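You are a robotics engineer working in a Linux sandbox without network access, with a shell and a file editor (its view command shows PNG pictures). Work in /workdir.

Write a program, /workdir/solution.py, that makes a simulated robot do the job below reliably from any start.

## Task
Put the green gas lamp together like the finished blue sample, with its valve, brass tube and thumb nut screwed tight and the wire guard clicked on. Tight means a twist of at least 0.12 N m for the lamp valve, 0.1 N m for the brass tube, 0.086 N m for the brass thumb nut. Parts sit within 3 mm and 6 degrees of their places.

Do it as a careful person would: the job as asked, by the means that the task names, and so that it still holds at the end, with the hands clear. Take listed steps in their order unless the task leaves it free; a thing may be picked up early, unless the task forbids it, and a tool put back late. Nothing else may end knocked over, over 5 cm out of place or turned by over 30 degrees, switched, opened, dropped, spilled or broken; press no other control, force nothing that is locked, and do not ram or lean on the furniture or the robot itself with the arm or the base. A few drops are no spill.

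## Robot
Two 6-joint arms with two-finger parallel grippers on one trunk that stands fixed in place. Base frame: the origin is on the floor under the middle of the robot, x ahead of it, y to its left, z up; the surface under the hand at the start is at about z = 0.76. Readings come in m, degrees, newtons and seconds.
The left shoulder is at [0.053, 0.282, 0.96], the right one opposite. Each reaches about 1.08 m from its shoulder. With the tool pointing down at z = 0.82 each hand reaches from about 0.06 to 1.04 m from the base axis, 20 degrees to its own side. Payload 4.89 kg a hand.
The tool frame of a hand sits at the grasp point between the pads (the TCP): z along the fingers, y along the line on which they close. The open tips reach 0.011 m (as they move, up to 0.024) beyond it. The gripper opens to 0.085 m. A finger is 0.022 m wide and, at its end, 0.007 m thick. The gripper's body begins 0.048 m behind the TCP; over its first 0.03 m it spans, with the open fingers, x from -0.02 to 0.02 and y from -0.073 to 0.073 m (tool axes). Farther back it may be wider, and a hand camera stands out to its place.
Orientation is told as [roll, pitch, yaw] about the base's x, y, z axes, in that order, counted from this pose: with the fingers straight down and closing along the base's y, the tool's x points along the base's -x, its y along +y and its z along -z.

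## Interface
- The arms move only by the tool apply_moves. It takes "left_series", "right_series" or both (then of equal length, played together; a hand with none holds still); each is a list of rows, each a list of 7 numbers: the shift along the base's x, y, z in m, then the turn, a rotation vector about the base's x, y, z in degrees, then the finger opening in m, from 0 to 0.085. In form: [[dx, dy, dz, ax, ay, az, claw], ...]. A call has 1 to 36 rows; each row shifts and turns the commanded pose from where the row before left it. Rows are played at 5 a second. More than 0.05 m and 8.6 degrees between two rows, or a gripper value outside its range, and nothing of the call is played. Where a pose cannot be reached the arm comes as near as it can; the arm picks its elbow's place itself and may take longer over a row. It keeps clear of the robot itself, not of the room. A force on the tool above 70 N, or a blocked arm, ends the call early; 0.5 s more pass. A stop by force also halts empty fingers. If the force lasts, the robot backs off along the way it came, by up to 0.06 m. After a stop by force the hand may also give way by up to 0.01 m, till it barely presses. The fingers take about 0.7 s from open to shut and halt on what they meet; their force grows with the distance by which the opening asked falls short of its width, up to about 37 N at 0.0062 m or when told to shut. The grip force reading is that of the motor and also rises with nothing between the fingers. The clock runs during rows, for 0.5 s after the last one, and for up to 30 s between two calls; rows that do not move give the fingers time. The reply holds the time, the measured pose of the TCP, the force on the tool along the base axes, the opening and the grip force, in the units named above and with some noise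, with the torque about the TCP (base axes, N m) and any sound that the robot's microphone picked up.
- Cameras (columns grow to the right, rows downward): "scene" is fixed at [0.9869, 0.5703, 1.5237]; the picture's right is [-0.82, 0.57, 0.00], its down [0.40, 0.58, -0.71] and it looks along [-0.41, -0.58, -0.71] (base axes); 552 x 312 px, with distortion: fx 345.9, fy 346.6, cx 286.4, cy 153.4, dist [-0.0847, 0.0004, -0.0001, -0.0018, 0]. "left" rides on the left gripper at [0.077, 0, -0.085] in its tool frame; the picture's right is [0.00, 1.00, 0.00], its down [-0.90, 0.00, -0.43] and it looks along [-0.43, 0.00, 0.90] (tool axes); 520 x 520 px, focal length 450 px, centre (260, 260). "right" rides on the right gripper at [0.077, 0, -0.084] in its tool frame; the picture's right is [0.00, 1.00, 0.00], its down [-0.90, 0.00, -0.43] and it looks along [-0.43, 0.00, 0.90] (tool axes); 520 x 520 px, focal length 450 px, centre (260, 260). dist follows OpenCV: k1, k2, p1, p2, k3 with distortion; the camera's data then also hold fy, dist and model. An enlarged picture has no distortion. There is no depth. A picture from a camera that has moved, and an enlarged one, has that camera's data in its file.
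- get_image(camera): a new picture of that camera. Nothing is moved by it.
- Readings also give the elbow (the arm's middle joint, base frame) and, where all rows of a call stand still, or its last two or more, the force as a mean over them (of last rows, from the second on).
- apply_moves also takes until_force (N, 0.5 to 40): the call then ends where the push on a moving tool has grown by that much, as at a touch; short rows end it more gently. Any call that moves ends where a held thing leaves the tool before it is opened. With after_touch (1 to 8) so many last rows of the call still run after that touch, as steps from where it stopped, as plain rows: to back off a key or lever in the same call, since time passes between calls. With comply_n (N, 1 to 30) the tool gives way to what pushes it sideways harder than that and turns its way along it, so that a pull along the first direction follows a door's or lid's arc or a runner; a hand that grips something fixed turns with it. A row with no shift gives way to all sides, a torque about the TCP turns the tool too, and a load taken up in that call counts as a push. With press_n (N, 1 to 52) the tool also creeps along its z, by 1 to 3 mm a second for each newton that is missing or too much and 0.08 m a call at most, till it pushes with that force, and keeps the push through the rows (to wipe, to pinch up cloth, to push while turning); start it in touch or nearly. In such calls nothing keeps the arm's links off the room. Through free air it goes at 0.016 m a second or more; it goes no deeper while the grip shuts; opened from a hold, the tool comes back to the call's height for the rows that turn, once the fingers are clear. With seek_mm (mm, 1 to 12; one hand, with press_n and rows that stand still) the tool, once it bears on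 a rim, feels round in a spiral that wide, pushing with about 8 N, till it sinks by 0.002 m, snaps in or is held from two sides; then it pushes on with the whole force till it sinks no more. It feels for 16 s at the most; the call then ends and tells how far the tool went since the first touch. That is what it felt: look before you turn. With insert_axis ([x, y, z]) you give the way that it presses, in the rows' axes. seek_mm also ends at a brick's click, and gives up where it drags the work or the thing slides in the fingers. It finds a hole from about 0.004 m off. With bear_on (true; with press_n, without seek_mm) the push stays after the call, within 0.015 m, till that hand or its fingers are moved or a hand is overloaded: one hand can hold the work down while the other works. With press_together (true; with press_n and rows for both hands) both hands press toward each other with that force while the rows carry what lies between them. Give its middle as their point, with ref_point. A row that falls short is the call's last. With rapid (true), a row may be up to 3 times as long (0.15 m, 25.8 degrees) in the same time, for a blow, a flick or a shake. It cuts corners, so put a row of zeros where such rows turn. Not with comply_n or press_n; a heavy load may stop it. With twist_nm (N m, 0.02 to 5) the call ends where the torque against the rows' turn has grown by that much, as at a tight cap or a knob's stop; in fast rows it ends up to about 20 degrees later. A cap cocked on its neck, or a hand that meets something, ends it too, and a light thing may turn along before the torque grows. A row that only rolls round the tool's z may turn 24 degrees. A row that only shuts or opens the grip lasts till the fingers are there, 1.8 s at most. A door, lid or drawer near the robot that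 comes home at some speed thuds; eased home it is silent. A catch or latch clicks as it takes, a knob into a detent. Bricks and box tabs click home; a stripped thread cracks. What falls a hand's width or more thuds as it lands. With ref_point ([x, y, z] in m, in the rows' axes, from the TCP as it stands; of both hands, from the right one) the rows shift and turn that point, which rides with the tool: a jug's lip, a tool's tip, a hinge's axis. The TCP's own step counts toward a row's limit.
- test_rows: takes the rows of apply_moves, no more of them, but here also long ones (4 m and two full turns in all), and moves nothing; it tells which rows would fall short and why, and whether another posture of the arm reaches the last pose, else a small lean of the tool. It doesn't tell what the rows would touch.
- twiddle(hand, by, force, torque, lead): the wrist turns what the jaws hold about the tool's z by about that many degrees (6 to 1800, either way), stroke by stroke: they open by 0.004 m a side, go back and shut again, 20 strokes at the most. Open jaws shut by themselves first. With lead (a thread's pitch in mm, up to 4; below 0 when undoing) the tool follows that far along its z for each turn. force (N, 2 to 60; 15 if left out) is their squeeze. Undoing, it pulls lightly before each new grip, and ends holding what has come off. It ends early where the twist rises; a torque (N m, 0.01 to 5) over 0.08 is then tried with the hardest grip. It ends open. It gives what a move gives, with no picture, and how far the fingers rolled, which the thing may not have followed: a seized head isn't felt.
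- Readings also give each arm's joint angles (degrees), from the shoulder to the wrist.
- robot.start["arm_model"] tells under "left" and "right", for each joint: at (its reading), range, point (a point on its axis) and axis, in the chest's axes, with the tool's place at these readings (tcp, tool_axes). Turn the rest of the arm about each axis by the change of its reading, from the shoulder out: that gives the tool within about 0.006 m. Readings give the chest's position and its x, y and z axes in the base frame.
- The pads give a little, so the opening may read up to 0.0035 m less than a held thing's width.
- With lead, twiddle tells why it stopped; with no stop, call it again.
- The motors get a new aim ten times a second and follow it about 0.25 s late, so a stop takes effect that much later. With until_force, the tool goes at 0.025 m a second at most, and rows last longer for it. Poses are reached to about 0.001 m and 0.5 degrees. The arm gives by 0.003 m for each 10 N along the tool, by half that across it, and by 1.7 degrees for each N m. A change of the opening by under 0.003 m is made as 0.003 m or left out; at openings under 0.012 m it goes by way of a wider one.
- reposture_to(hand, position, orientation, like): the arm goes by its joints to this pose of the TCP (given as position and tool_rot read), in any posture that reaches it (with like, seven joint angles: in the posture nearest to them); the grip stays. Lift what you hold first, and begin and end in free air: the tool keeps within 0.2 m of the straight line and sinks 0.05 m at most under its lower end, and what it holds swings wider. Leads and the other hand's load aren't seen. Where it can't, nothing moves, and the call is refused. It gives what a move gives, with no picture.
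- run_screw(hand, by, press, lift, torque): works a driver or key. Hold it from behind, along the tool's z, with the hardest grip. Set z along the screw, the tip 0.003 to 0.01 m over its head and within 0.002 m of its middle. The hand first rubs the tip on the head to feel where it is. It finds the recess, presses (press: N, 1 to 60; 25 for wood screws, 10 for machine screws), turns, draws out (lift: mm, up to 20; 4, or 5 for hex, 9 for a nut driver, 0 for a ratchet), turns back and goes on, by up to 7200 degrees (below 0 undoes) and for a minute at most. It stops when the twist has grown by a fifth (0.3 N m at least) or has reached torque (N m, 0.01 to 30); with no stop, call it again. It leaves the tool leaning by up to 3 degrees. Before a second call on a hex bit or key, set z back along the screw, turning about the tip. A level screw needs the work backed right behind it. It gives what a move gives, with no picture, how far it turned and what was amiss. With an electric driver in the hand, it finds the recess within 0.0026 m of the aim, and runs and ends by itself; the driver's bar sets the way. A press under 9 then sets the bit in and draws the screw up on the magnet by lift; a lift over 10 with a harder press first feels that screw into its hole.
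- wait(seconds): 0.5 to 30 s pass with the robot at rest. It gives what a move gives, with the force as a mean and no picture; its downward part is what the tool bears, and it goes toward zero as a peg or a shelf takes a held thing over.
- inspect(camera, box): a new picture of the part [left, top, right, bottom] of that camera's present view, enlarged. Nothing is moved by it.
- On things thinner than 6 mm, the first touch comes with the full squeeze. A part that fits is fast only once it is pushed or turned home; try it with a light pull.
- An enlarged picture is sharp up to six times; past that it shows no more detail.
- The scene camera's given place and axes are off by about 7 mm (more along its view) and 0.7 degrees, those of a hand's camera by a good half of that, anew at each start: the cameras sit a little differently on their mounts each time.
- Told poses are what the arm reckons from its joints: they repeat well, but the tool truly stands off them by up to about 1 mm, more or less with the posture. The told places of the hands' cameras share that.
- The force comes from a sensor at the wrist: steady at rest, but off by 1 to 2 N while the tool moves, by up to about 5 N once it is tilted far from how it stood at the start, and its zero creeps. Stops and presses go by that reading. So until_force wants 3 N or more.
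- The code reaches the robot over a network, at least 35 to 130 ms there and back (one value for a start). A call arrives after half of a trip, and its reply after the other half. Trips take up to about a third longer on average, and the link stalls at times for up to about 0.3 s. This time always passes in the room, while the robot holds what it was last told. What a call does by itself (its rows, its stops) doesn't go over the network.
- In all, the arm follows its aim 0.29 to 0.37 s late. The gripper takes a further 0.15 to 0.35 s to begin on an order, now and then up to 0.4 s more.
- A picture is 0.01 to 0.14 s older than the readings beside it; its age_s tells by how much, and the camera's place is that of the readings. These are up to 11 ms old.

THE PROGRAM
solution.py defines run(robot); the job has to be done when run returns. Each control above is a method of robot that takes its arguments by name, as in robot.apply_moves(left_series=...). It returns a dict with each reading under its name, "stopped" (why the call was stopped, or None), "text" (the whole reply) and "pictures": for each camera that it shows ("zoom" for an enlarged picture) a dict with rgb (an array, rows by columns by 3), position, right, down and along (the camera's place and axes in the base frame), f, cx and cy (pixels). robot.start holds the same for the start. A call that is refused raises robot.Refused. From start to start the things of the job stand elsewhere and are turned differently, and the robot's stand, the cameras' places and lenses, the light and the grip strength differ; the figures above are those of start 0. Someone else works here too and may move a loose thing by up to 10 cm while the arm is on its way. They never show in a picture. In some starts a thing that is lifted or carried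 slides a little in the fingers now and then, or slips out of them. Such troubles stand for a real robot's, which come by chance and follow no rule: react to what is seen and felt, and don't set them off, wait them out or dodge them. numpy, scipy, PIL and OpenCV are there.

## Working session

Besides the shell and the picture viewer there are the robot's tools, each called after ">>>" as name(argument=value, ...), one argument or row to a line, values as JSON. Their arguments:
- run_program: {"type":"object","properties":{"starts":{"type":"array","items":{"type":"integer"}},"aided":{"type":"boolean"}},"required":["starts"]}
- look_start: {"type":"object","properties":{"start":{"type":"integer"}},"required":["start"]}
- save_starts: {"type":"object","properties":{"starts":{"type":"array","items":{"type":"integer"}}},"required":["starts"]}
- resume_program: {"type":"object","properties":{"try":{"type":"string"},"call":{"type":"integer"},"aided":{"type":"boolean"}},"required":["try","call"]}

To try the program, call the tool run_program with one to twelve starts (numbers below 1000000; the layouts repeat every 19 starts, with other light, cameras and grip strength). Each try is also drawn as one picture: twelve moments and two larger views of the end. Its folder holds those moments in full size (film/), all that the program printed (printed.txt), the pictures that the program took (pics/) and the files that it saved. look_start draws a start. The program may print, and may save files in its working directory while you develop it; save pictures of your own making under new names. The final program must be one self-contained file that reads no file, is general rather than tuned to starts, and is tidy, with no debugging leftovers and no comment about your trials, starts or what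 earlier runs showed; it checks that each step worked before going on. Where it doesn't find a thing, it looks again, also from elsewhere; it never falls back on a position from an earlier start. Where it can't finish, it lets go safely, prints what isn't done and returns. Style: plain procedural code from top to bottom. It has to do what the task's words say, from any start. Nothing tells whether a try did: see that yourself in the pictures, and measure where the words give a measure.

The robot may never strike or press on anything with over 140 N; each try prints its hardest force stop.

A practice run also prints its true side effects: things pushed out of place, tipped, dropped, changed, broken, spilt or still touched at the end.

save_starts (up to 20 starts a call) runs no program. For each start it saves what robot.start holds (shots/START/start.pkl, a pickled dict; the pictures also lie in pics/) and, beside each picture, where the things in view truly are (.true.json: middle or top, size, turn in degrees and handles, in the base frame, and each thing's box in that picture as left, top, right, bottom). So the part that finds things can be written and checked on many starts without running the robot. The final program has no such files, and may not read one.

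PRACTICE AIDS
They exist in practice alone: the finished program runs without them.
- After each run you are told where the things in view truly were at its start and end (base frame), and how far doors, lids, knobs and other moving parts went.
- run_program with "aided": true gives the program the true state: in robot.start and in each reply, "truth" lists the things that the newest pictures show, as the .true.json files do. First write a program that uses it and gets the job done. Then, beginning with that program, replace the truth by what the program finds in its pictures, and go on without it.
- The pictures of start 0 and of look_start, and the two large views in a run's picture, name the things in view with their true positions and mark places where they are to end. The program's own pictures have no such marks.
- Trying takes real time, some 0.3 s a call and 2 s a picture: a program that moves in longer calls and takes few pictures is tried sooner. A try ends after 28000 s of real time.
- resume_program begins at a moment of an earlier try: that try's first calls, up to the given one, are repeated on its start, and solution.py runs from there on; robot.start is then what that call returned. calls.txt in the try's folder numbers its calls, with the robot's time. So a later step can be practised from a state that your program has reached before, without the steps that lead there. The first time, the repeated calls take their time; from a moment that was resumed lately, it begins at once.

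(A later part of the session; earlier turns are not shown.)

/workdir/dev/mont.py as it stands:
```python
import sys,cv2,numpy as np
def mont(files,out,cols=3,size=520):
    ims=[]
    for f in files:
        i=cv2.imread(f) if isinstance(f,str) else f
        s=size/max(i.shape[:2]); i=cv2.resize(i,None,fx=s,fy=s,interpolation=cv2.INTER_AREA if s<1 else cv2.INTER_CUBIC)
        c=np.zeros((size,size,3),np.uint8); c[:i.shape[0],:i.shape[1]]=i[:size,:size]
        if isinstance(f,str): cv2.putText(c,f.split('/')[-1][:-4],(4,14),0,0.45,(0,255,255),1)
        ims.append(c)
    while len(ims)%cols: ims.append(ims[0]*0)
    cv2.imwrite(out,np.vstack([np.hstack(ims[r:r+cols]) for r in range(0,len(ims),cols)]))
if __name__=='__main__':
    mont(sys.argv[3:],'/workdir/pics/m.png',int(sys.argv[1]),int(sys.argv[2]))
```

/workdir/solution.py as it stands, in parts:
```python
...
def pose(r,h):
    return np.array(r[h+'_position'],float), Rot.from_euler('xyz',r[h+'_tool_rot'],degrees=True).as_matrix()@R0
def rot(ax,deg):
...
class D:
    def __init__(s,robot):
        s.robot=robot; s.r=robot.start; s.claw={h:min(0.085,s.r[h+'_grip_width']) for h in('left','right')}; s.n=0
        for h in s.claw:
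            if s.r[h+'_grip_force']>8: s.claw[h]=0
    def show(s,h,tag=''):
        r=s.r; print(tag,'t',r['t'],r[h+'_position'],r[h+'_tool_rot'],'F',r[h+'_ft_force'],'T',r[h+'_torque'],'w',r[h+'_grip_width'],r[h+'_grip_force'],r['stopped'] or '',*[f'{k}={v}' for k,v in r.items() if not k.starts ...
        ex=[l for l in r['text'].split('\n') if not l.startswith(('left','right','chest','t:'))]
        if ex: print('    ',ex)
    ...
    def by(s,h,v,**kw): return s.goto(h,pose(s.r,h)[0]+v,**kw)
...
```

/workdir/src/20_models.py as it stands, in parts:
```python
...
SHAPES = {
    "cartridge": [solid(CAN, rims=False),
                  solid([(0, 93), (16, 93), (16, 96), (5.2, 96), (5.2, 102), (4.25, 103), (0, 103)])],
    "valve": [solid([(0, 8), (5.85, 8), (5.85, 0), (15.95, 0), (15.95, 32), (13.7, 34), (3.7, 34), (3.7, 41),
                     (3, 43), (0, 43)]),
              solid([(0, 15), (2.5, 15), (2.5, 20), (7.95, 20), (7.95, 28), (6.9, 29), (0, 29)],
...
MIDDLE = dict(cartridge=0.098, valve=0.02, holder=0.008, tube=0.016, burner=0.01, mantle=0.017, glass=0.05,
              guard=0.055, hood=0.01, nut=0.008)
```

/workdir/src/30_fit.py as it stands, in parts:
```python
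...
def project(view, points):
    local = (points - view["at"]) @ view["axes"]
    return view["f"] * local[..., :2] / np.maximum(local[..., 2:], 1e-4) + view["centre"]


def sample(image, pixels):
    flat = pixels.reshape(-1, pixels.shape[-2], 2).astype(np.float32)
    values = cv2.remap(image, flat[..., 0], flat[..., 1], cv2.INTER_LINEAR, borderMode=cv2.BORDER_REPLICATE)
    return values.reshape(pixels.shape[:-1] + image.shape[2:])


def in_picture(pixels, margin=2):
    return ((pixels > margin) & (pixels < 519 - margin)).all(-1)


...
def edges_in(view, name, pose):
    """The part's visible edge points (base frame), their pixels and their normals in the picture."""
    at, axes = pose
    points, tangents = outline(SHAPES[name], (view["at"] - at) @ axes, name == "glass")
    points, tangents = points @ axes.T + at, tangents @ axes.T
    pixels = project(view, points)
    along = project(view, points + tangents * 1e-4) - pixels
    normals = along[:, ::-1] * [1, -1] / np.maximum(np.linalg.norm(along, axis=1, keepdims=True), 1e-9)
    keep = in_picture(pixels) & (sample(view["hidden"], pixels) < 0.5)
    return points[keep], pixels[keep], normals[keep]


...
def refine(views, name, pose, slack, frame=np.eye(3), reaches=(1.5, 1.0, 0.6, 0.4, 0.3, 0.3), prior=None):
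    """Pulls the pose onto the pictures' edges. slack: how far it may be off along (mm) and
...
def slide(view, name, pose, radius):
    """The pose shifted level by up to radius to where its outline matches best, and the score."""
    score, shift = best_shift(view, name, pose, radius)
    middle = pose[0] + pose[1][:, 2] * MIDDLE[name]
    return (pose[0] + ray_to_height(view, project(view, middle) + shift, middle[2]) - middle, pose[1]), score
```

>>> run_program(
  starts=[20,21,25,27,28,31,33,37],
  aided=true,
)

```text
start 20: the program ran to its end; ended at 11 s after 8 calls; force stops 0; side effects: none; picture: runs/007_start20/film.png
truly, at the start (base frame, m): green gas cartridge middle [0.927, -0.041, 0.811], turned 11.0 degrees; glass holder middle [0.95, 0.222, 0.767], turned 66.0 degrees; clay burner middle [0.742, -0.208, 0.77], turned 72.0 degrees; gas mantle middle [0.737, -0.055, 0.776], turned -141.0 degrees; lamp glass middle [0.77, 0.211, 0.799], turned -23.0 degrees; green lamp hood middle [0.774, 0.089, 0.771], turned -176.0 degrees; lamp valve middle [0.78, -0.282, 0.774], turned 59.0 degrees; brass tube middle [0.715, 0.007, 0.768], turned 132.0 degrees; wire guard middle [0.746, 0.327, 0.786], turned 138.0 degrees; brass thumb nut middle [0.655, 0.022, 0.766], turned -6.0 degrees; dial middle [0.97, 0.37, 0.808], turned to 0.0 degrees (shut 0.0, open 355.0); kitchen timer middle [0.97, 0.37, 0.777], turned -110.0 degrees; finished blue gas lamp middle [0.91, -0.24, 0.887], turned -90.0 degrees
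truly, at the end (base frame, m): green gas cartridge middle [0.927, -0.041, 0.811], turned 11.0 degrees; glass holder middle [0.95, 0.222, 0.767], turned 66.0 degrees; clay burner middle [0.742, -0.208, 0.77], turned 72.0 degrees; gas mantle middle [0.737, -0.055, 0.776], turned -141.0 degrees; lamp glass middle [0.77, 0.211, 0.799], turned -23.0 degrees; green lamp hood middle [0.774, 0.089, 0.771], turned -176.0 degrees; lamp valve middle [0.78, -0.282, 0.774], turned 59.0 degrees; brass tube middle [0.715, 0.007, 0.768], turned 132.0 degrees; wire guard middle [0.746, 0.327, 0.786], turned 138.0 degrees; brass thumb nut middle [0.655, 0.022, 0.766], turned -6.0 degrees
truly, parts that move: dial turns from 0 (shut) to 355 (open) degrees: 0 at the start, 0 to 0 on the way, 0 at the end

start 21: the program ran to its end; ended at 10 s after 8 calls; force stops 0; side effects: none; picture: runs/007_start21/film.png
truly, at the start (base frame, m): green gas cartridge middle [0.87, -0.021, 0.811], turned -98.0 degrees; glass holder middle [0.708, 0.082, 0.767], turned 38.0 degrees; clay burner middle [0.773, -0.367, 0.77], turned -55.0 degrees; gas mantle middle [0.944, -0.142, 0.776], turned 34.0 degrees; lamp glass middle [0.688, 0.224, 0.799], turned 80.0 degrees; green lamp hood middle [0.867, 0.151, 0.771], turned -69.0 degrees; lamp valve middle [0.739, -0.07, 0.774], turned -27.0 degrees; brass tube middle [0.73, -0.296, 0.768], turned -161.0 degrees; wire guard middle [0.848, 0.302, 0.786], turned 63.0 degrees; brass thumb nut middle [0.675, -0.108, 0.766], turned 170.0 degrees
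truly, at the end (base frame, m): green gas cartridge middle [0.87, -0.021, 0.811], turned -98.0 degrees; glass holder middle [0.708, 0.082, 0.767], turned 38.0 degrees; clay burner middle [0.773, -0.367, 0.77], turned -55.0 degrees; gas mantle middle [0.944, -0.142, 0.776], turned 34.0 degrees; lamp glass middle [0.688, 0.224, 0.799], turned 80.0 degrees; green lamp hood middle [0.867, 0.151, 0.771], turned -69.0 degrees; lamp valve middle [0.739, -0.07, 0.774], turned -27.0 degrees; brass tube middle [0.73, -0.296, 0.768], turned -161.0 degrees; wire guard middle [0.848, 0.302, 0.786], turned 63.0 degrees; brass thumb nut middle [0.675, -0.108, 0.766], turned 170.0 degrees; finished blue gas lamp middle [0.91, -0.29, 0.887], turned -90.0 degrees

start 25: the program ran to its end; ended at 10 s after 8 calls; force stops 0; side effects: none; picture: runs/007_start25/film.png
truly, at the start (base frame, m): green gas cartridge middle [0.868, -0.042, 0.811], turned -18.0 degrees; glass holder middle [0.689, 0.109, 0.767], turned 41.0 degrees; clay burner middle [0.806, -0.248, 0.77], turned 43.0 degrees; gas mantle middle [0.679, -0.04, 0.776], turned 135.0 degrees; lamp glass middle [0.676, 0.235, 0.799], turned 170.0 degrees; green lamp hood middle [0.913, 0.132, 0.771], turned -174.0 degrees; lamp valve middle [0.773, -0.187, 0.774], turned -63.0 degrees; brass tube middle [0.872, -0.187, 0.768], turned -48.0 degrees; wire guard middle [0.781, 0.267, 0.786], turned 138.0 degrees; brass thumb nut middle [0.7, -0.138, 0.766], turned 179.0 degrees; finished blue gas lamp middle [0.91, -0.34, 0.887], turned -90.0 degrees
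truly, at the end (base frame, m): green gas cartridge middle [0.868, -0.042, 0.811], turned -18.0 degrees; glass holder middle [0.689, 0.109, 0.767], turned 41.0 degrees; clay burner middle [0.806, -0.248, 0.77], turned 43.0 degrees; gas mantle middle [0.679, -0.04, 0.776], turned 135.0 degrees; lamp glass middle [0.676, 0.235, 0.799], turned 170.0 degrees; green lamp hood middle [0.913, 0.132, 0.771], turned -174.0 degrees; lamp valve middle [0.773, -0.187, 0.774], turned -63.0 degrees; brass tube middle [0.872, -0.187, 0.768], turned -48.0 degrees; wire guard middle [0.781, 0.267, 0.786], turned 138.0 degrees; brass thumb nut middle [0.7, -0.138, 0.766], turned 179.0 degrees; finished blue gas lamp middle [0.91, -0.34, 0.887], turned -90.0 degrees

start 27: the program ran to its end; ended at 11 s after 8 calls; force stops 0; side effects: none; picture: runs/007_start27/film.png
truly, at the start (base frame, m): green gas cartridge middle [0.81, -0.06, 0.811], turned 46.0 degrees; glass holder middle [0.698, 0.185, 0.767], turned 85.0 degrees; clay burner middle [0.65, -0.137, 0.77], turned -29.0 degrees; gas mantle middle [0.81, -0.22, 0.776], turned 69.0 degrees; lamp glass middle [0.819, 0.098, 0.799], turned 156.0 degrees; green lamp hood middle [0.957, 0.124, 0.771], turned 165.0 degrees; lamp valve middle [0.749, -0.238, 0.774], turned -47.0 degrees; brass tube middle [0.758, -0.329, 0.768], turned -78.0 degrees; wire guard middle [0.787, 0.219, 0.786], turned 88.0 degrees; brass thumb nut middle [0.712, -0.363, 0.766], turned 28.0 degrees
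truly, at the end (base frame, m): green gas cartridge middle [0.81, -0.06, 0.811], turned 46.0 degrees; glass holder middle [0.698, 0.185, 0.767], turned 85.0 degrees; clay burner middle [0.65, -0.137, 0.77], turned -29.0 degrees; gas mantle middle [0.81, -0.22, 0.776], turned 69.0 degrees; lamp glass middle [0.819, 0.098, 0.799], turned 156.0 degrees; green lamp hood middle [0.957, 0.124, 0.771], turned 165.0 degrees; lamp valve middle [0.749, -0.238, 0.774], turned -47.0 degrees; brass tube middle [0.758, -0.329, 0.768], turned -78.0 degrees; wire guard middle [0.787, 0.219, 0.786], turned 88.0 degrees; brass thumb nut middle [0.712, -0.363, 0.766], turned 28.0 degrees; finished blue gas lamp middle [0.91, -0.34, 0.887], turned -90.0 degrees

start 28: the program ran to its end; ended at 10 s after 8 calls; force stops 0; side effects: none; picture: runs/007_start28/film.png
truly, at the start (base frame, m): green gas cartridge middle [0.868, 0.036, 0.811], turned 175.0 degrees; glass holder middle [0.782, 0.327, 0.767], turned -62.0 degrees; clay burner middle [0.864, -0.116, 0.77], turned 104.0 degrees; gas mantle middle [0.644, -0.178, 0.776], turned -162.0 degrees; lamp glass middle [0.68, 0.278, 0.799], turned 16.0 degrees; green lamp hood middle [0.847, 0.213, 0.771], turned -73.0 degrees; lamp valve middle [0.715, -0.258, 0.774], turned 136.0 degrees; brass tube middle [0.739, -0.156, 0.768], turned -117.0 degrees; wire guard middle [0.701, -0.052, 0.786], turned -134.0 degrees; brass thumb nut middle [0.687, -0.331, 0.766], turned -178.0 degrees; finished blue gas lamp middle [0.86, -0.24, 0.887], turned -90.0 degrees
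truly, at the end (base frame, m): green gas cartridge middle [0.868, 0.036, 0.811], turned 175.0 degrees; glass holder middle [0.782, 0.327, 0.767], turned -62.0 degrees; clay burner middle [0.864, -0.116, 0.77], turned 104.0 degrees; gas mantle middle [0.644, -0.178, 0.776], turned -162.0 degrees; lamp glass middle [0.68, 0.278, 0.799], turned 16.0 degrees; green lamp hood middle [0.847, 0.213, 0.771], turned -73.0 degrees; lamp valve middle [0.715, -0.258, 0.774], turned 136.0 degrees; brass tube middle [0.739, -0.156, 0.768], turned -117.0 degrees; wire guard middle [0.701, -0.052, 0.786], turned -134.0 degrees; brass thumb nut middle [0.687, -0.331, 0.766], turned -178.0 degrees; finished blue gas lamp middle [0.86, -0.24, 0.887], turned -90.0 degrees; dial middle [0.92, 0.37, 0.808], turned to 0.0 degrees (shut 0.0, open 355.0)
truly, parts that move: dial turns from 0 (shut) to 355 (open) degrees: 0 at the start, 0 to 0 on the way, 0 at the end

start 31: the program ran to its end; ended at 10 s after 8 calls; force stops 0; side effects: none; picture: runs/007_start31/film.png
truly, at the start (base frame, m): green gas cartridge middle [0.715, -0.04, 0.811], turned 84.0 degrees; glass holder middle [0.662, 0.252, 0.767], turned 45.0 degrees; clay burner middle [0.653, -0.378, 0.77], turned 53.0 degrees; gas mantle middle [0.829, -0.048, 0.776], turned -119.0 degrees; lamp glass middle [0.84, 0.123, 0.799], turned 19.0 degrees; green lamp hood middle [0.672, 0.136, 0.771], turned -77.0 degrees; lamp valve middle [0.721, -0.3, 0.774], turned 145.0 degrees; brass tube middle [0.656, -0.191, 0.768], turned 126.0 degrees; wire guard middle [0.805, 0.263, 0.786], turned 60.0 degrees; brass thumb nut middle [0.721, -0.191, 0.766], turned -53.0 degrees; finished blue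 gas lamp middle [0.86, -0.29, 0.887], turned -90.0 degrees
truly, at the end (base frame, m): green gas cartridge middle [0.715, -0.04, 0.811], turned 84.0 degrees; glass holder middle [0.662, 0.252, 0.767], turned 45.0 degrees; clay burner middle [0.653, -0.378, 0.77], turned 53.0 degrees; gas mantle middle [0.829, -0.048, 0.776], turned -119.0 degrees; lamp glass middle [0.84, 0.123, 0.799], turned 19.0 degrees; green lamp hood middle [0.672, 0.136, 0.771], turned -77.0 degrees; lamp valve middle [0.721, -0.3, 0.774], turned 145.0 degrees; brass tube middle [0.656, -0.191, 0.768], turned 126.0 degrees; wire guard middle [0.805, 0.263, 0.786], turned 60.0 degrees; brass thumb nut middle [0.721, -0.191, 0.766], turned -53.0 degrees; finished blue gas lamp middle [0.86, -0.29, 0.887], turned -90.0 degrees

start 33: the program ran to its end; ended at 10 s after 8 calls; force stops 0; side effects: none; picture: runs/007_start33/film.png
truly, at the start (base frame, m): green gas cartridge middle [0.667, 0.036, 0.811], turned 18.0 degrees; glass holder middle [0.905, 0.045, 0.767], turned 87.0 degrees; clay burner middle [0.682, -0.123, 0.77], turned -13.0 degrees; gas mantle middle [0.818, 0.042, 0.776], turned -116.0 degrees; lamp glass middle [0.675, 0.196, 0.799], turned -106.0 degrees; green lamp hood middle [0.838, 0.157, 0.771], turned -88.0 degrees; lamp valve middle [0.831, -0.06, 0.774], turned -37.0 degrees; brass tube middle [0.69, -0.216, 0.768], turned 76.0 degrees; wire guard middle [0.692, 0.31, 0.786], turned -166.0 degrees; brass thumb nut middle [0.659, -0.283, 0.766], turned 9.0 degrees; dial middle [0.92, 0.37, 0.808], turned to 0.0 degrees (shut 0.0, open 355.0); finished blue gas lamp middle [0.86, -0.24, 0.887], turned -90.0 degrees; kitchen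 timer middle [0.92, 0.37, 0.777], turned -110.0 degrees
truly, at the end (base frame, m): green gas cartridge middle [0.667, 0.036, 0.811], turned 18.0 degrees; glass holder middle [0.905, 0.045, 0.767], turned 87.0 degrees; clay burner middle [0.682, -0.123, 0.77], turned -13.0 degrees; gas mantle middle [0.818, 0.042, 0.776], turned -116.0 degrees; lamp glass middle [0.675, 0.196, 0.799], turned -106.0 degrees; green lamp hood middle [0.838, 0.157, 0.771], turned -88.0 degrees; lamp valve middle [0.831, -0.06, 0.774], turned -37.0 degrees; brass tube middle [0.69, -0.216, 0.768], turned 76.0 degrees; wire guard middle [0.692, 0.31, 0.786], turned -166.0 degrees; brass thumb nut middle [0.659, -0.283, 0.766], turned 9.0 degrees; finished blue gas lamp middle [0.86, -0.24, 0.887], turned -90.0 degrees; dial middle [0.92, 0.37, 0.808], turned to 0.0 degrees (shut 0.0, open 355.0)
truly, parts that move: dial turns from 0 (shut) to 355 (open) degrees: 0 at the start, 0 to 0 on the way, 0 at the end

start 37: the program ran to its end; ended at 10 s after 8 calls; force stops 0; side effects: none; picture: runs/007_start37/film.png
truly, at the start (base frame, m): green gas cartridge middle [0.927, -0.166, 0.811], turned -95.0 degrees; glass holder middle [0.866, 0.2, 0.767], turned 13.0 degrees; clay burner middle [0.838, -0.389, 0.77], turned 109.0 degrees; gas mantle middle [0.716, -0.291, 0.776], turned 51.0 degrees; lamp glass middle [0.728, -0.01, 0.799], turned -98.0 degrees; green lamp hood middle [0.951, 0.067, 0.771], turned 37.0 degrees; lamp valve middle [0.8, -0.213, 0.774], turned -111.0 degrees; brass tube middle [0.769, -0.098, 0.768], turned 54.0 degrees; wire guard middle [0.84, 0.008, 0.786], turned -8.0 degrees; brass thumb nut middle [0.777, -0.332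, 0.766], turned 30.0 degrees
truly, at the end (base frame, m): green gas cartridge middle [0.927, -0.166, 0.811], turned -95.0 degrees; glass holder middle [0.866, 0.2, 0.767], turned 13.0 degrees; clay burner middle [0.838, -0.389, 0.77], turned 109.0 degrees; gas mantle middle [0.716, -0.291, 0.776], turned 51.0 degrees; lamp glass middle [0.728, -0.01, 0.799], turned -98.0 degrees; green lamp hood middle [0.951, 0.067, 0.771], turned 37.0 degrees; lamp valve middle [0.8, -0.213, 0.774], turned -111.0 degrees; brass tube middle [0.769, -0.098, 0.768], turned 54.0 degrees; wire guard middle [0.84, 0.008, 0.786], turned -8.0 degrees; brass thumb nut middle [0.777, -0.332, 0.766], turned 30.0 degrees
```

```bash
cd /workdir; ls runs; python3 dev/mont.py 4 440 runs/*_start{25,31,37}/v_{right1,right0,left0,left1}.png
```

```text
002_start5
003_start5
004_start5
005_start5
006_start5
007_start20
007_start21
007_start25
007_start27
007_start28
007_start31
007_start33
007_start37
```

View /workdir/pics/m.png

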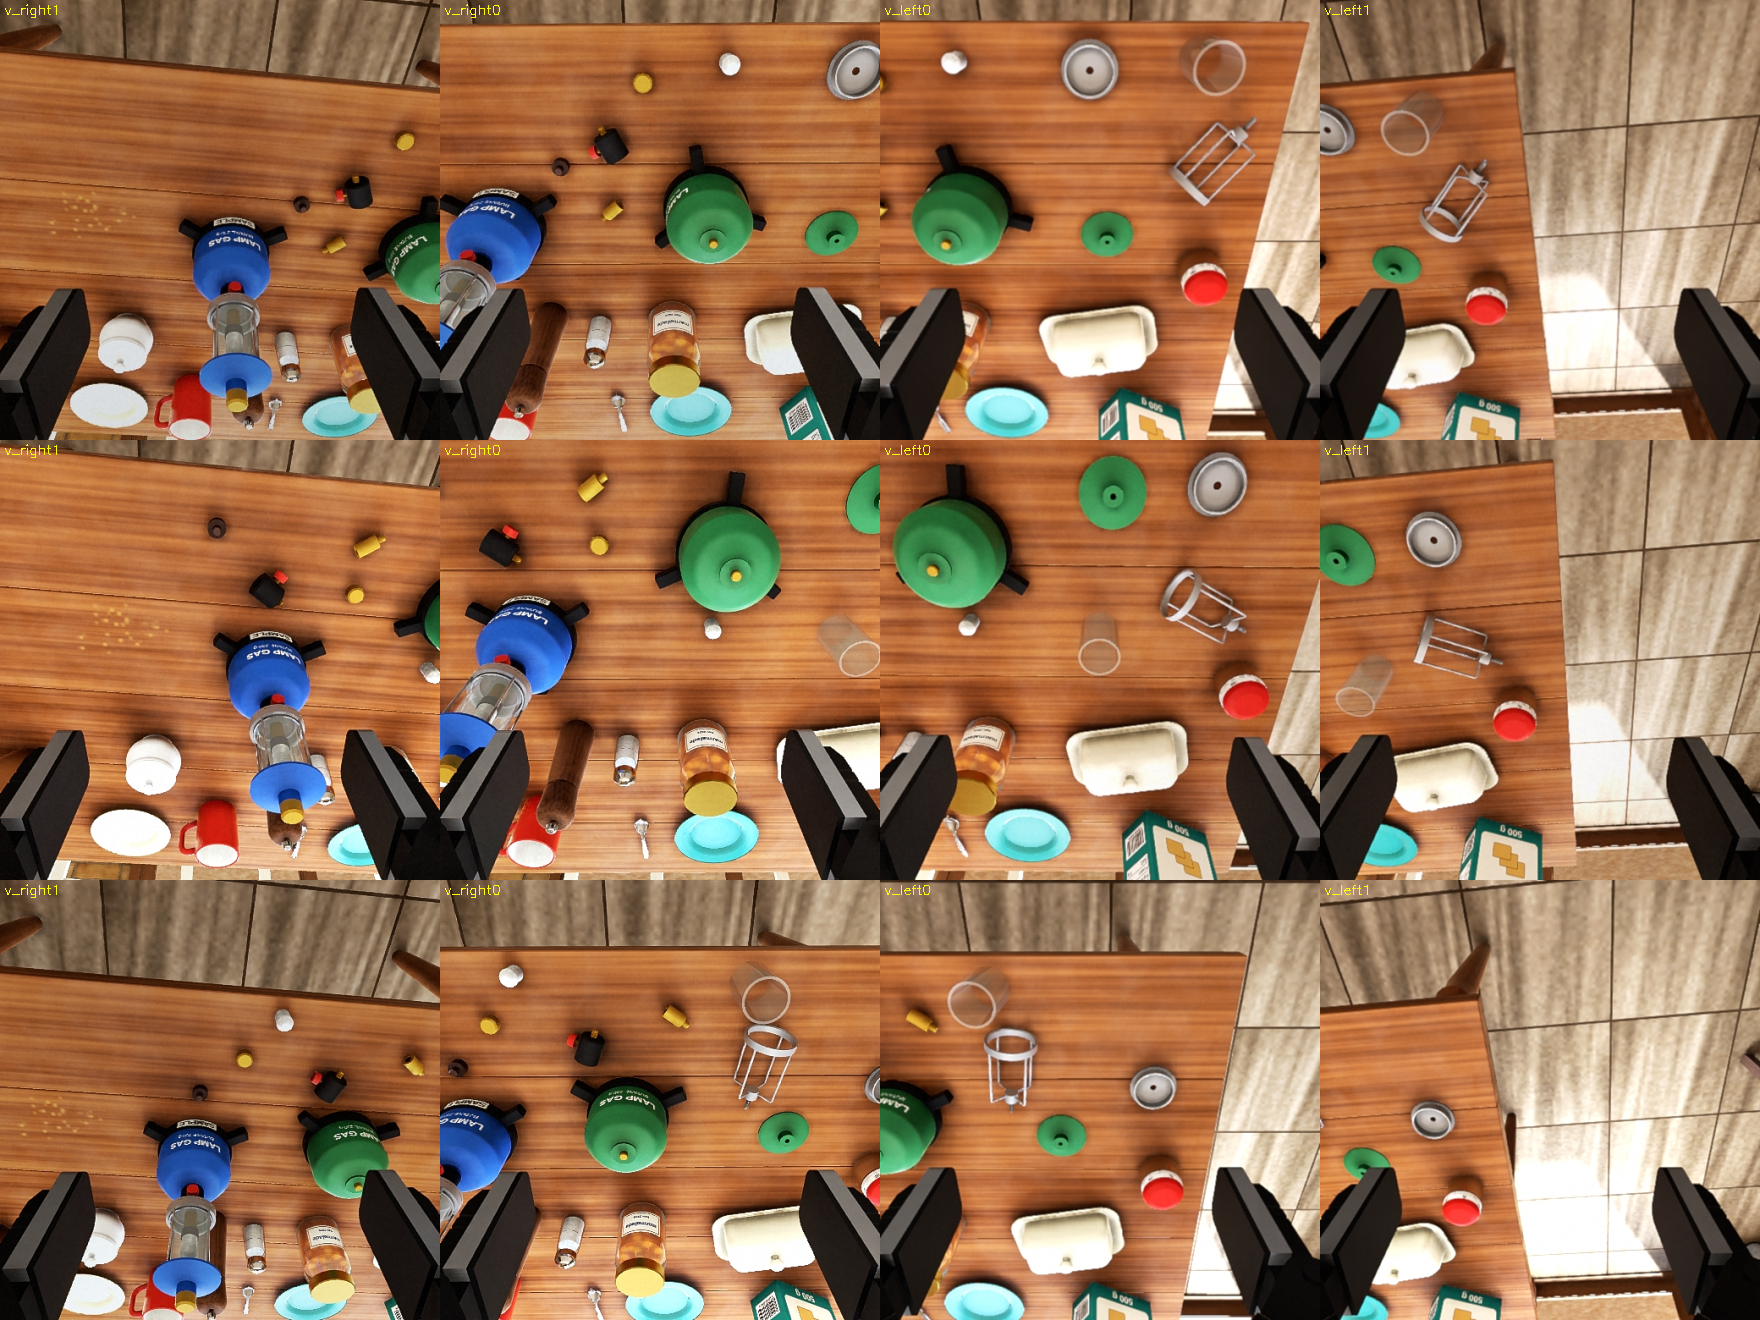

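```bash
cd /workdir
cat > src/10_geom.py <<'E'
from types import SimpleNamespace

import cv2
import numpy as np
from scipy.optimize import least_squares
from scipy.spatial.transform import Rotation

MM = 0.001
EX, EY, UP = np.eye(3)
TABLE = 0.76
SIDE = {"left": 1, "right": -1}
ORDER = ["valve", "holder", "tube", "burner", "mantle", "glass", "guard", "hood", "nut"]

# What the program knows at the moment; run() fills it.
now = SimpleNamespace()


class Setback(Exception):
    """A step didn't work; the text says what was seen or felt."""


def unit(v):
    return np.asarray(v, float) / np.linalg.norm(v)


def cross(a, b):
    return np.array([a[1] * b[2] - a[2] * b[1], a[2] * b[0] - a[0] * b[2], a[0] * b[1] - a[1] * b[0]])


def turn(axis, degrees):
    return cv2.Rodrigues(unit(axis) * np.radians(degrees))[0]


def turn_between(axes_from, axes_to):
    """Rotation vector in degrees."""
    return Rotation.from_matrix(axes_to @ axes_from.T).as_rotvec(degrees=True)


def heading(degrees):
    return np.array([np.cos(np.radians(degrees)), np.sin(np.radians(degrees)), 0.0])


def tilt_of(pose):
    """Degrees by which a part's own axis is off the vertical."""
    return np.degrees(np.arccos(np.clip(pose[1][2, 2], -1, 1)))


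def gap(a, b):
    """Level distance between two points."""
    return np.hypot(a[0] - b[0], a[1] - b[1])


def compose(outer, inner):
    return outer[0] + outer[1] @ inner[0], outer[1] @ inner[1]


def invert(pose):
    return -pose[1].T @ pose[0], pose[1].T


def shifted(pose, by):
    return pose[0] + by, pose[1]


def tool_axes(yaw, lean=0.0):
    """Fingers down, turned by yaw, leaning away from the hand's camera."""
    return turn(UP, yaw) @ turn(EY, -lean) @ np.diag([-1.0, 1.0, -1.0])
E
cat > src/40_arm.py <<'E'


# ---------------------------------------------------------------- the arms: reach and clearance

LIMITS = np.array([[-120, 120], [-60, 105], [14, 155], [-55, 260], [22, 158], [-168, 168]])
UPPER_ARM, FOREARM, WRIST_SIDE, WRIST_AHEAD, TOOL_LENGTH = 0.425, 0.392, 0.134, 0.1, 0.242


def shoulder(hand):
    return np.array([0.06, 0.42 * SIDE[hand], 0.96])


def joints_for(hand, pose):
    """The six joint angles that put the tool at pose, elbow up; the elbow's is 0 when out of reach."""
    side, x, z = SIDE[hand], pose[1][:, 0], pose[1][:, 2]
    wrist = pose[0] - TOOL_LENGTH * z - shoulder(hand)
    swing = np.arctan2(wrist[1], wrist[0]) + np.arcsin(side * WRIST_SIDE / max(np.hypot(*wrist[:2]), WRIST_SIDE))
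    ahead = heading(np.degrees(swing))
    across = cross(UP, ahead)
    link = unit(cross(across, -z) + 1e-9)
    pitch = np.arctan2(-link[2], link @ ahead)
    out, rise = wrist @ ahead - WRIST_AHEAD * np.cos(pitch), wrist[2] + WRIST_AHEAD * np.sin(pitch)
    elbow = np.arccos(np.clip((out ** 2 + rise ** 2 - UPPER_ARM ** 2 - FOREARM ** 2) / (2 * UPPER_ARM * FOREARM), -1, 1))
    lift = np.arctan2(out, rise) - np.arctan2(FOREARM * np.sin(elbow), UPPER_ARM + FOREARM * np.cos(elbow))
    roll = -side * np.arctan2(x @ cross(z, -link), x @ -link)
    return np.degrees([-side * swing, lift, elbow, lift + elbow - pitch, np.arccos(np.clip(-side * z @ across, -1, 1)), roll])


def links_at(hand, joints):
    """The elbow, the three corners of the wrist, and the tool's axes at these joint angles."""
    side = SIDE[hand]
    _, lift, elbow, wrist, lean, roll = np.radians(joints)
    ahead = heading(-side * joints[0])
    across = cross(UP, ahead)
    link = ahead * np.cos(lift + elbow - wrist) - UP * np.sin(lift + elbow - wrist)
    corners = shoulder(hand) + np.cumsum([UPPER_ARM * (ahead * np.sin(lift) + UP * np.cos(lift)),
                                          FOREARM * (ahead * np.sin(lift + elbow) + UP * np.cos(lift + elbow)),
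                                          -side * WRIST_SIDE * across, WRIST_AHEAD * link], 0)
    z = -side * across * np.cos(lean) - cross(link, across) * np.sin(lean)
    x = -link * np.cos(roll) + side * cross(z, link) * np.sin(roll)
    return corners, np.stack([x, cross(z, x), z], 1)


def tip_length(opening):
    """How far the finger tips reach beyond the TCP."""
    return np.interp(opening / MM, [8, 20, 32, 50, 60, 70, 85], [24.5, 24.3, 23.5, 20.8, 19.1, 16.3, 10.9]) * MM


def hand_balls(opening):
    """Balls (x, y, z, radius) that cover the gripper, in the tool frame; the first twelve are the tips."""
    half, tip = opening / MM / 2, tip_length(opening) / MM
    balls = [(x, s * (half + 3.5), tip - z, 4) for z in (4, 9) for x in (-7.5, 0, 7.5) for s in (-1, 1)]
    balls += [(x, s * (half + 7), tip - z, 8) for z in (15, 24, 33) for x in (-4.5, 4.5) for s in (-1, 1)]
    balls += [(0, s * y, z, r) for s in (-1, 1)
              for y, z, r in ((half + 12, tip - 48, 16), (half + 20, tip - 64, 19), (48 + 0.15 * half, -78, 19), (24, -68, 21))]
    balls += [(0, 0, -68, 21), (81, 0, -99, 20), (55, 0, -112, 12)] + [(0, 0, z, 43) for z in range(-120, -290, -32)]
    return np.array(balls) * MM


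# Balls along each part's own axis: (height, radius) in mm.
BALLS = dict(valve=[(15, 23), (28, 20)], holder=[(8, 33)], tube=[(7, 11), (20, 11), (30, 7)], burner=[(8, 14)],
             mantle=[(8, 12), (23, 12)], glass=[(10, 27), (39, 29), (68, 27)], guard=[(6, 33), (40, 35), (74, 33), (105, 10)],
             hood=[(8, 39)], nut=[(6, 13)])
# Upright things as posts: (radius, height) in mm.
POSTS = dict(cartridge=[(95, 22), (55, 72), (41, 88), (18, 103)], sample=[(95, 22), (55, 75), (41, 235), (14, 256)],
             valve=[(30, 27), (16, 43)], holder=[(33, 15)], tube=[(9, 35)], burner=[(11, 21)], mantle=[(11, 33)],
             glass=[(25, 78)], guard=[(32, 85), (9, 114)], hood=[(38, 6), (22, 10), (11, 21)], nut=[(11, 13)])


def posts_of(name, pose):
    """Vertical cylinders (x, y, radius, top) that cover a thing."""
    if tilt_of(pose) < 20:
        return [(*pose[0][:2], r * MM, pose[0][2] + h * MM) for r, h in POSTS[name]]
    balls = [(pose[0] + pose[1][:, 2] * h * MM, r * MM) for h, r in BALLS[name]]
    if name == "valve":
        balls.append((pose[0] + pose[1] @ [0.024, 0, 0.018], 0.01))
    return [(*at[:2], r, at[2] + r) for at, r in balls]


def posts(*without):
    things = [post for name, pose in now.things.items() if name not in without for post in posts_of(name, pose)]
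    return np.array(things + now.clutter + [(9, 9, 0, 0)])


def clearance(hand, pose, opening, around, load=None):
    """The least room (m) between the arm with its load and the posts or the table; -1 if out of reach."""
    joints = joints_for(hand, pose)
    if (joints < LIMITS[:, 0]).any() or (joints > LIMITS[:, 1]).any():
        return -1.0
    balls = hand_balls(opening)
    if load:
        name, held = load
        balls = np.vstack([balls] + [[*(held[0] + held[1][:, 2] * h * MM), r * MM] for h, r in BALLS[name]])
    corners = links_at(hand, joints)[0]
    steps = np.array([-0.25, 0, 0.25, 0.5, 0.75, 0.88, 1])[:, None]
    arm = np.vstack([a + steps * (b - a) for a, b in zip(corners, corners[1:])])
    centres = np.vstack([arm, balls[:, :3] @ pose[1].T + pose[0]])
    radii = np.r_[np.full(len(arm), 0.05), balls[:, 3]]
    beside = np.hypot(centres[:, :1] - around[:, 0], centres[:, 1:2] - around[:, 1]) - around[:, 2]
    above = centres[:, 2:] - around[:, 3]
    room = (np.hypot(np.maximum(beside, 0), np.maximum(above, 0)).min(1) - radii).min()
    bulky = np.r_[0:len(arm), len(arm) + 24:len(centres) - (len(BALLS[load[0]]) if load else 0)]
    bulky = bulky[centres[bulky, 0] + radii[bulky] > now.near_edge - 0.02]
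    return min(room, (centres[bulky, 2] - radii[bulky]).min(initial=9) - TABLE)


# ---------------------------------------------------------------- the arms: moving

def call(control, **arguments):
    now.reading = getattr(now.robot, control)(**arguments)
    return now.reading


def tool(hand):
    """The measured pose of the TCP, in heights that put the table at TABLE."""
    rotation = Rotation.from_euler("xyz", now.reading[hand + "_tool_rot"], degrees=True).as_matrix()
    return np.array(now.reading[hand + "_position"]) - UP * now.rise[hand], rotation @ tool_axes(0)


def width(hand):
    return now.reading[hand + "_grip_width"]


def play(hand, poses, **options):
    """Plays the poses, one a row. Gives the reason if the robot stopped early."""
    rows = [[*(b[0] - a[0]), *turn_between(a[1], b[1]), now.claw[hand]] for a, b in zip([now.aim[hand]] + poses, poses)]
    for first in range(0, len(rows), 36):
        stopped = call("apply_moves", **{hand + "_series": np.array(rows[first:first + 36]).tolist()}, **options)["stopped"]
        if stopped:
            now.aim[hand] = tool(hand)
            return stopped
    now.aim[hand] = poses[-1]
    return None


def line(start, end, step):
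    spin = turn_between(start[1], end[1])
    count = int(max(np.linalg.norm(end[0] - start[0]) / step, np.linalg.norm(spin) / 8)) + 1
    return [(start[0] + (end[0] - start[0]) * t, Rotation.from_rotvec(spin * t, degrees=True).as_matrix() @ start[1])
            for t in np.arange(1, count + 1) / count]


def move(hand, pose, step=0.02):
    """A short straight move through free air."""
    stopped = play(hand, line(now.aim[hand], pose, step) + [pose])
    if stopped:
        raise Setback(f"the {hand} hand was stopped: {stopped}")


def feel(hand, pose, force, step=0.002):
    """Moves straight toward pose till something pushes back; tells whether it did."""
    return bool(play(hand, line(now.aim[hand], pose, step), until_force=force))


def trim(hand, pose, within=0.15 * MM):
    """Moves to pose and takes out what the joints fall short by."""
    move(hand, pose, 0.01)
    for _ in range(3):
        at, axes = tool(hand)
        if gap(at, pose[0]) < within and abs(at[2] - pose[0][2]) < 3 * within and np.linalg.norm(turn_between(axes, pose[1])) < 0.25:
            break
        now.aim[hand] = at, axes
        move(hand, pose)


def set_claw(hand, opening, pause=1):
    now.claw[hand] = float(np.clip(opening, 0, 0.085))
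    play(hand, [now.aim[hand]] * pause)


def sweep(hand, start, end, step):
    """Poses on a straight line, with the wrist's joints turning evenly, so that none winds up."""
    first, last = joints_for(hand, start), joints_for(hand, end)
    if np.abs(last - first)[4:].max() < 45 and np.linalg.norm(turn_between(start[1], end[1])) < 45:
        return line(start, end, step)
    count = int(max(np.linalg.norm(end[0] - start[0]) / step, np.linalg.norm(turn_between(start[1], end[1])) / 7.5)) + 1
    while True:
        poses = [(start[0] + (end[0] - start[0]) * t, links_at(hand, first + (last - first) * t)[1])
                 for t in np.arange(1, count + 1) / count]
        widest = max(np.linalg.norm(turn_between(a[1], b[1])) for a, b in zip([start] + poses, poses))
        if widest < 8.2:
            return poses
        count = int(count * widest / 8) + 1


def route(hand, start, end, opening, load, without=()):
    """The shortest of many ways by two waypoints that keeps clear; a load stays over the table."""
    around = posts(*without)
    ends = [(pose[0], clearance(hand, pose, opening, around, load)) for pose in (start, end)]
    chance = np.random.default_rng(0)
    ways = []
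    for count in range(500):
        height = max(start[0][2], end[0][2]) + (0.015 * count if count < 16 else chance.uniform(-0.05, 0.2))
        aside = np.zeros((2, 3)) if count < 16 else chance.normal([-0.04, 0, 0], [0.06, 0.06, 0.02], (2, 3))
        via = np.array([start[0], [*start[0][:2], height] + aside[0], [*end[0][:2], height] + aside[1], end[0]])
        ways.append((np.linalg.norm(np.diff(via, axis=0), axis=1).sum() + (0.06 if count >= 16 else 0), count, via))
    ways.sort(key=lambda way: way[:2])

    def is_clear(pose, margin):
        need = min([margin] + [max(room, -0.004) - 0.002 + 0.15 * np.linalg.norm(pose[0] - at) for at, room in ends])
        far_from_ends = min(np.linalg.norm(pose[0] - at) for at, _ in ends) > 0.03
        if load and far_from_ends:
            at, axes = compose(pose, load[1])
            lowest = min(at[2] + axes[2, 2] * h * MM - r * MM for h, r in BALLS[load[0]])
            if lowest < TABLE + 0.01 or inset(at) < 0.02:
                return False
        return clearance(hand, pose, opening, around, load) >= need

    step = 0.025 if load else 0.04
    for margin in (0.025, 0.012):
        for _, _, via in ways:
            first, second = (via[1], start[1]), (via[2], end[1])
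            if not (is_clear(first, margin) and is_clear(second, margin)):
                continue
            legs = [line(start, first, step), sweep(hand, first, second, step), line(second, end, step)]
            if all(is_clear(pose, margin) for leg in legs for pose in leg):
                return [pose for leg in legs for pose in leg + leg[-1:]]
    raise Setback(f"no clear way for the {hand} hand")


def travel(hand, pose, opening=None, without=()):
    """A longer move round whatever is in the way. The other hand makes room first."""
    for other in SIDE:
        if other != hand and not now.parked[other]:
            park(other)
    now.parked[hand] = False
    widest = max(width(hand), opening or 0)
    poses = route(hand, now.aim[hand], pose, widest, now.load[hand], without)
    if opening is not None:
        now.claw[hand] = float(opening)
    stopped = play(hand, poses)
    if stopped:
        raise Setback(f"the {hand} hand was stopped: {stopped}")
    if np.linalg.norm(tool(hand)[0] - pose[0]) > 2 * MM:
        trim(hand, pose, MM)


def park(hand):
    pose = np.array([0.48, 0.4 * SIDE[hand], 1.08]), tool_axes(0)
    play(hand, route(hand, now.aim[hand], pose, width(hand), None))
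    now.parked[hand] = True


def inset(at):
    """How far a point lies inside the table's edges."""
    return cv2.pointPolygonTest(now.table_outline, (float(at[0]), float(at[1])), True)
E
python3 - <<'E'
s=open('/workdir/src/30_fit.py').read()
s=s.replace('''    keep = in_picture(pixels) & (sample(view["hidden"], pixels) < 0.5)
''','''    between_fingers = np.abs((points - view["tool"][0]) @ view["tool"][1][:, 1]) < view["opening"] / 2
    keep = in_picture(pixels) & (between_fingers | (sample(view["fingers"], pixels) < 0.5))
    if name != view["holding"]:
        keep &= sample(view["load"], pixels) < 0.5
''')
open('/workdir/src/30_fit.py','w').write(s)
E
cat > src/50_camera.py <<'E'


# ---------------------------------------------------------------- taking pictures

CAMERA_AT = np.array([0.077, 0, -0.085])
CAMERA_AXES = np.array([[0, -0.9026, -0.4305], [1, 0, 0], [0, -0.4305, 0.9026]])


def middle_of(name, pose):
    return pose[0] + pose[1][:, 2] * MIDDLE[name]


def blot(view, mask, points):
    """Fills in the part of the picture that the points span."""
    points = points[(points - view["at"]) @ view["axes"][:, 2] > 0.01]
    if len(points) > 2:
        cv2.fillConvexPoly(mask, cv2.convexHull(np.clip(project(view, points), -2e4, 2e4).astype(np.int32)), 1)


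def hull_of(name, pose, grown=0.0):
    """For each of a thing's solids, points round it."""
    ring = np.array([heading(a) for a in range(0, 360, 20)])
    return [(np.vstack([ring * (r + grown) + UP * (s + way * grown) for r, s in body["profile"] for way in (-1, 1)])
             @ body["axes"].T + body["origin"]) @ pose[1].T + pose[0] for body in SHAPES[name]]


def mounted(told, mount):
    """A camera's place and axes, corrected by how it sits on its mount."""
    return compose(told, (mount[:3], Rotation.from_rotvec(mount[3:]).as_matrix()))


def view_from(hand, picture):
    axes = Rotation.from_matrix(np.stack([picture["right"], picture["down"], picture["along"]], 1)).as_matrix()
    told = np.array(picture["position"]) - UP * now.rise[hand], axes
    at, axes = mounted(told, now.mount[hand])
    view = dict(told=told, at=at, axes=axes, f=picture["f"], centre=np.array([picture["cx"], picture["cy"]]) - 0.5,
                rgb=picture["rgb"], image=np.log(picture["rgb"].astype(np.float32) + 30), tool=tool(hand),
                opening=width(hand), holding=now.load[hand] and now.load[hand][0],
                fingers=np.zeros((520, 520), np.float32), load=np.zeros((520, 520), np.float32))
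    half, tip, grown = width(hand) / MM / 2, tip_length(width(hand)) / MM, 0.6 if now.calibrated[hand] else 5
    for side in (-1, 1):
        for x, ys, zs in ((11, (half, half + 7.5), (tip - 38, tip)), (11, (half, half + 14), (tip - 38, tip - 5)),
                          (19, (half - 2, half + 36), (tip - 62, tip - 33))):
            box = np.array([(a * (x + grown), side * (y + b * grown), z + c * grown)
                            for a in (-1, 1) for y, b in zip(ys, (-1, 1)) for z, c in zip(zs, (-1, 1))]) * MM
            blot(view, view["fingers"], box @ view["tool"][1].T + view["tool"][0])
    if view["holding"]:
        for points in hull_of(view["holding"], compose(view["tool"], now.load[hand][1]), 2 * MM):
            blot(view, view["load"], points)
    return view


def wide_view(hand):
    return view_from(hand, now.robot.get_image(camera=hand)["pictures"][hand])


def close_view(hand, name, pose, spare=0.006):
    """An enlarged picture of a part where it is thought to be."""
    at, axes = mounted(compose(tool(hand), (CAMERA_AT, CAMERA_AXES)), now.mount[hand])
    points = np.vstack(hull_of(name, pose, spare)[1 if name == "cartridge" else 0:])
    pixels = np.clip(project(dict(at=at, axes=axes, f=450, centre=260), points), 0, 520)
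    size = int(np.clip(np.ptp(pixels, axis=0).max(), 88, 500))
    corner = np.clip((pixels.min(0) + pixels.max(0) - size) / 2, 0, 520 - size).astype(int)
    box = [*corner.tolist(), *(corner + size).tolist()]
    return view_from(hand, now.robot.inspect(camera=hand, box=box)["pictures"]["zoom"])
E
cat > dev/dbg.py <<'E'


# ---- DEBUG
import pickle
np.set_printoptions(precision=4,suppress=True,linewidth=200)
def show(h,tag=''):
    r=now.reading; print(tag,'t',r['t'],r[h+'_position'],r[h+'_tool_rot'],'F',r[h+'_ft_force'],'T',r[h+'_torque'],'w',r[h+'_grip_width'],r[h+'_grip_force'],(r['stopped'] or '')[:90])
    ex=[l for l in r['text'].split('\n') if not l.startswith(('left','right','chest','t:','stopped in row'))]
    if ex: print('    ',ex)
def overlay(view,fits,tag):
    now.shot=getattr(now,'shot',0)+1
    img=cv2.resize(view['rgb'][:,:,::-1],None,fx=1.5,fy=1.5)
    for name,pose in fits:
        for p in edges_in(view,name,pose)[1]: cv2.circle(img,tuple(np.round((p+.5)*1.5*4-2).astype(int)),5,(0,255,255),-1,cv2.LINE_AA,2)
    for k in ('fingers','load'):
        cs,_=cv2.findContours(cv2.resize(view[k],None,fx=1.5,fy=1.5).astype(np.uint8),cv2.RETR_LIST,cv2.CHAIN_APPROX_SIMPLE); cv2.drawContours(img,cs,-1,(255,0,255),1)
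    cv2.imwrite('o%03d_%s.jpg'%(now.shot,tag),img)
E
cat > dev/exp_head.py <<'E'
def init(robot):
    now.robot=robot; now.reading=robot.start; now.rise={h:0. for h in SIDE}
    now.aim={h:tool(h) for h in SIDE}; now.claw={h:min(.085,width(h)) if now.reading[h+'_grip_force']<8 else 0. for h in SIDE}
    now.load={h:None for h in SIDE}; now.parked={h:True for h in SIDE}; now.calibrated={h:True for h in SIDE}
    now.mount={'right':np.r_[np.array([-1.5848,-5.1744,-3.2863])*MM,np.radians([0.2789,-0.0844,-0.1866])],'left':np.r_[np.array([1.5634,-1.1693,2.8639])*MM,np.radians([-0.315,0.1885,0.0428])]}
    now.clutter=[]; now.near_edge=0.58; now.table_outline=np.array([[.58,-.8],[1.4,-.8],[1.4,.38],[.58,.38]],np.float32)
    up=lambda x,y:(np.array([x,y,0.76]),np.eye(3))
    def ly(at,z,x): z=unit(z); y=unit(np.cross(z,x)); return np.array(at),np.stack([np.cross(y,z),y,z],1)
    now.things=dict(cartridge=up(.74,-.0192),sample=up(.845,-.29),nut=up(.7175,-.2392),burner=up(.6282,-.3238),mantle=up(.627,-.0913),holder=up(.6485,.1144),hood=up(.7508,.1486),glass=up(.7198,.2538),
      tube=ly([.7453,-.1767,.7685],[.6481,.7615,0],[0,0,-1]),valve=ly([.61,.0263,.7759],[.9,-.4359,0],[.4273,.8789,-.212]),guard=ly([.8518,.1403,.7932],[.3805,.9161,-.1268],[-.0484,-.1172,-.9919]))
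def measure(h,name,pose,tag,slack=(3,3,.3,0,0,0),frame=np.eye(3),r=.004):
    v=close_view(h,name,pose)
    p,s=slide(v,name,pose,r); p,m=refine([v],name,p,slack,frame)
    print(tag,name,'d',((p[0]-pose[0])*1000).round(2),turn_between(pose[1],p[1]).round(1),'score %.2f match %.2f'%(s,m)); overlay(v,[(name,p)],tag); return p
def inhand(h,tag):
    name,held=now.load[h]; T=tool(h)
    p=measure(h,name,compose(T,held),tag,(1,1,1,1,3,5*(name in('valve','guard'))),T[1],.002); q=compose(invert(T),p); print('    in tool',q[0]*1000,'was',held[0]*1000); return q
def above(h,name,pose,yaw,dz=.08,dx=.05):
    R=tool_axes(yaw); travel(h,(middle_of(name,pose)+UP*dz-R[:,0]*dx,R))
def topgrip(h,name,yaw,w,low):
    above(h,name,now.things[name],yaw,.08+.04*(name in('glass','guard'))); set_claw(h,min(.085,w+.014))
    p=now.things[name]=measure(h,name,now.things[name],'pick')
    g=(p[0]+UP*(low+tip_length(w)),tool_axes(yaw))
    move(h,shifted(g,UP*.05)); trim(h,shifted(g,UP*.004)); print('touch',feel(h,g,5)); set_claw(h,w-.007); show(h,'gripped')
    now.load[h]=(name,compose(invert(tool(h)),p)); del now.things[name]
def standup(h,name,w,s0,u0,yoff,alpha,camside,spot,head):
    p=now.things[name]
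    def grasp(p):
        a=p[1][:,2]; y=unit(cross(UP,a)); u=cross(a,y); al=np.radians(alpha)
        z=-(a*np.sin(al)+u*np.cos(al)); yy=y*camside
        c=p[0]+a*(s0+.011*np.cos(al))+u*(u0+.011*abs(np.sin(al)))+y*yoff*np.sign(y@p[1][:,0])
        return c-z*tip_length(w),np.stack([cross(yy,z),yy,z],1)
    g=grasp(p); print('clear',clearance(h,g,w+.014,posts(name)),joints_for(h,g))
    travel(h,shifted(g,-g[1][:,2]*.07),w+.014)
    p=measure(h,name,p,'lying',(3,3,.3,2,2,5)); g=grasp(p)
    move(h,shifted(g,-g[1][:,2]*.04)); print('touch',feel(h,g,5,.004)); set_claw(h,w-.007); show(h,'gripped')
    held=compose(invert(tool(h)),p); now.load[h]=(name,held); del now.things[name]
    move(h,shifted(now.aim[h],UP*.04)); held=inhand(h,'held')
    best=None
    for yaw in range(0,360,10):
        t=compose((np.array([*spot,.76]),turn(UP,yaw)),invert(held)); c=clearance(h,t,w+.014,posts(),now.load[h]); j=joints_for(h,t)
        sc=min(c,.02)-abs(j[5])*1e-5-abs(j[4]-90)*2e-5
        if best is None or sc>best[0]: best=(sc,c,t,yaw,j)
    _,c,t,yaw,j=best; print('put',c,j)
    travel(h,shifted(t,UP*.04)); inhand(h,'held2'); move(h,shifted(t,UP*.004)); print('touch',feel(h,shifted(t,-UP*.004),4,.001),(tool(h)[0]-t[0])*1000); show(h)
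    now.things[name]=(np.array([*spot,.76]),turn(UP,yaw)); now.load[h]=None
    set_claw(h,w+.016); move(h,shifted(now.aim[h],-t[1][:,2]*.05+UP*.01)); now.things[name]=measure(h,name,now.things[name],'stood',(3,3,1,2,2,10))
E
cat > dev/mk.sh <<'E'
#!/bin/bash
cd /workdir; cat src/10_geom.py src/20_models.py src/30_fit.py src/40_arm.py src/50_camera.py dev/dbg.py dev/exp_head.py - > solution.py; python3 -m py_compile solution.py
E
chmod +x dev/mk.sh; dev/mk.sh <<'E'
def run(robot):
    init(robot); h='right'
    p=now.things['cartridge']; above(h,'cartridge',p,-70); set_claw(h,.026)
    p=measure(h,'cartridge',p,'cart'); g=(p[0]+UP*(.097+.0245),tool_axes(-70))
    move(h,shifted(g,UP*.02)); print(feel(h,g,4)); set_claw(h,0); call('wait',seconds=1); show(h,'gripped')
    move(h,shifted(g,UP*.01),.003); call('wait',seconds=1); show(h,'lifted')
    t=(g[0]+[.055,-.01,0],tool_axes(-30)); move(h,shifted(t,UP*.01),.01); show(h,'moved')
    print(feel(h,shifted(t,-UP*.003),7,.001)); show(h,'down'); set_claw(h,.026); move(h,shifted(t,UP*.05))
    now.things['cartridge']=measure(h,'cartridge',shifted(p,t[0]-g[0]),'cart2')
    h='left'
    standup(h,'valve',.0455,.003,-.012,.0068,45,1,(.64,.02),0)
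    p=now.things['valve']; k=p[1][:,0]; yaw=np.degrees(np.arctan2(k[1],k[0])); yaw=(yaw+90)%180-90
    topgrip(h,'valve',yaw,.032,.0265); move(h,shifted(now.aim[h],UP*.04)); held=inhand(h,'held')
    above(h,'cartridge',now.things['cartridge'],-90,.1,.06); c=now.things['cartridge']=measure(h,'cartridge',now.things['cartridge'],'target'); held2=inhand(h,'held')
    R=tool_axes(-90); seat=(c[0]+UP*.096-R@now.load[h][1][0],R)
    move(h,shifted(seat,UP*.03)); trim(h,shifted(seat,UP*.009)); show(h,'hover')
    print('touch',feel(h,shifted(seat,-UP*.002),5,.001),(tool(h)[0]-seat[0])*1000); show(h,'touch')
E
```

```text
(no output)
```

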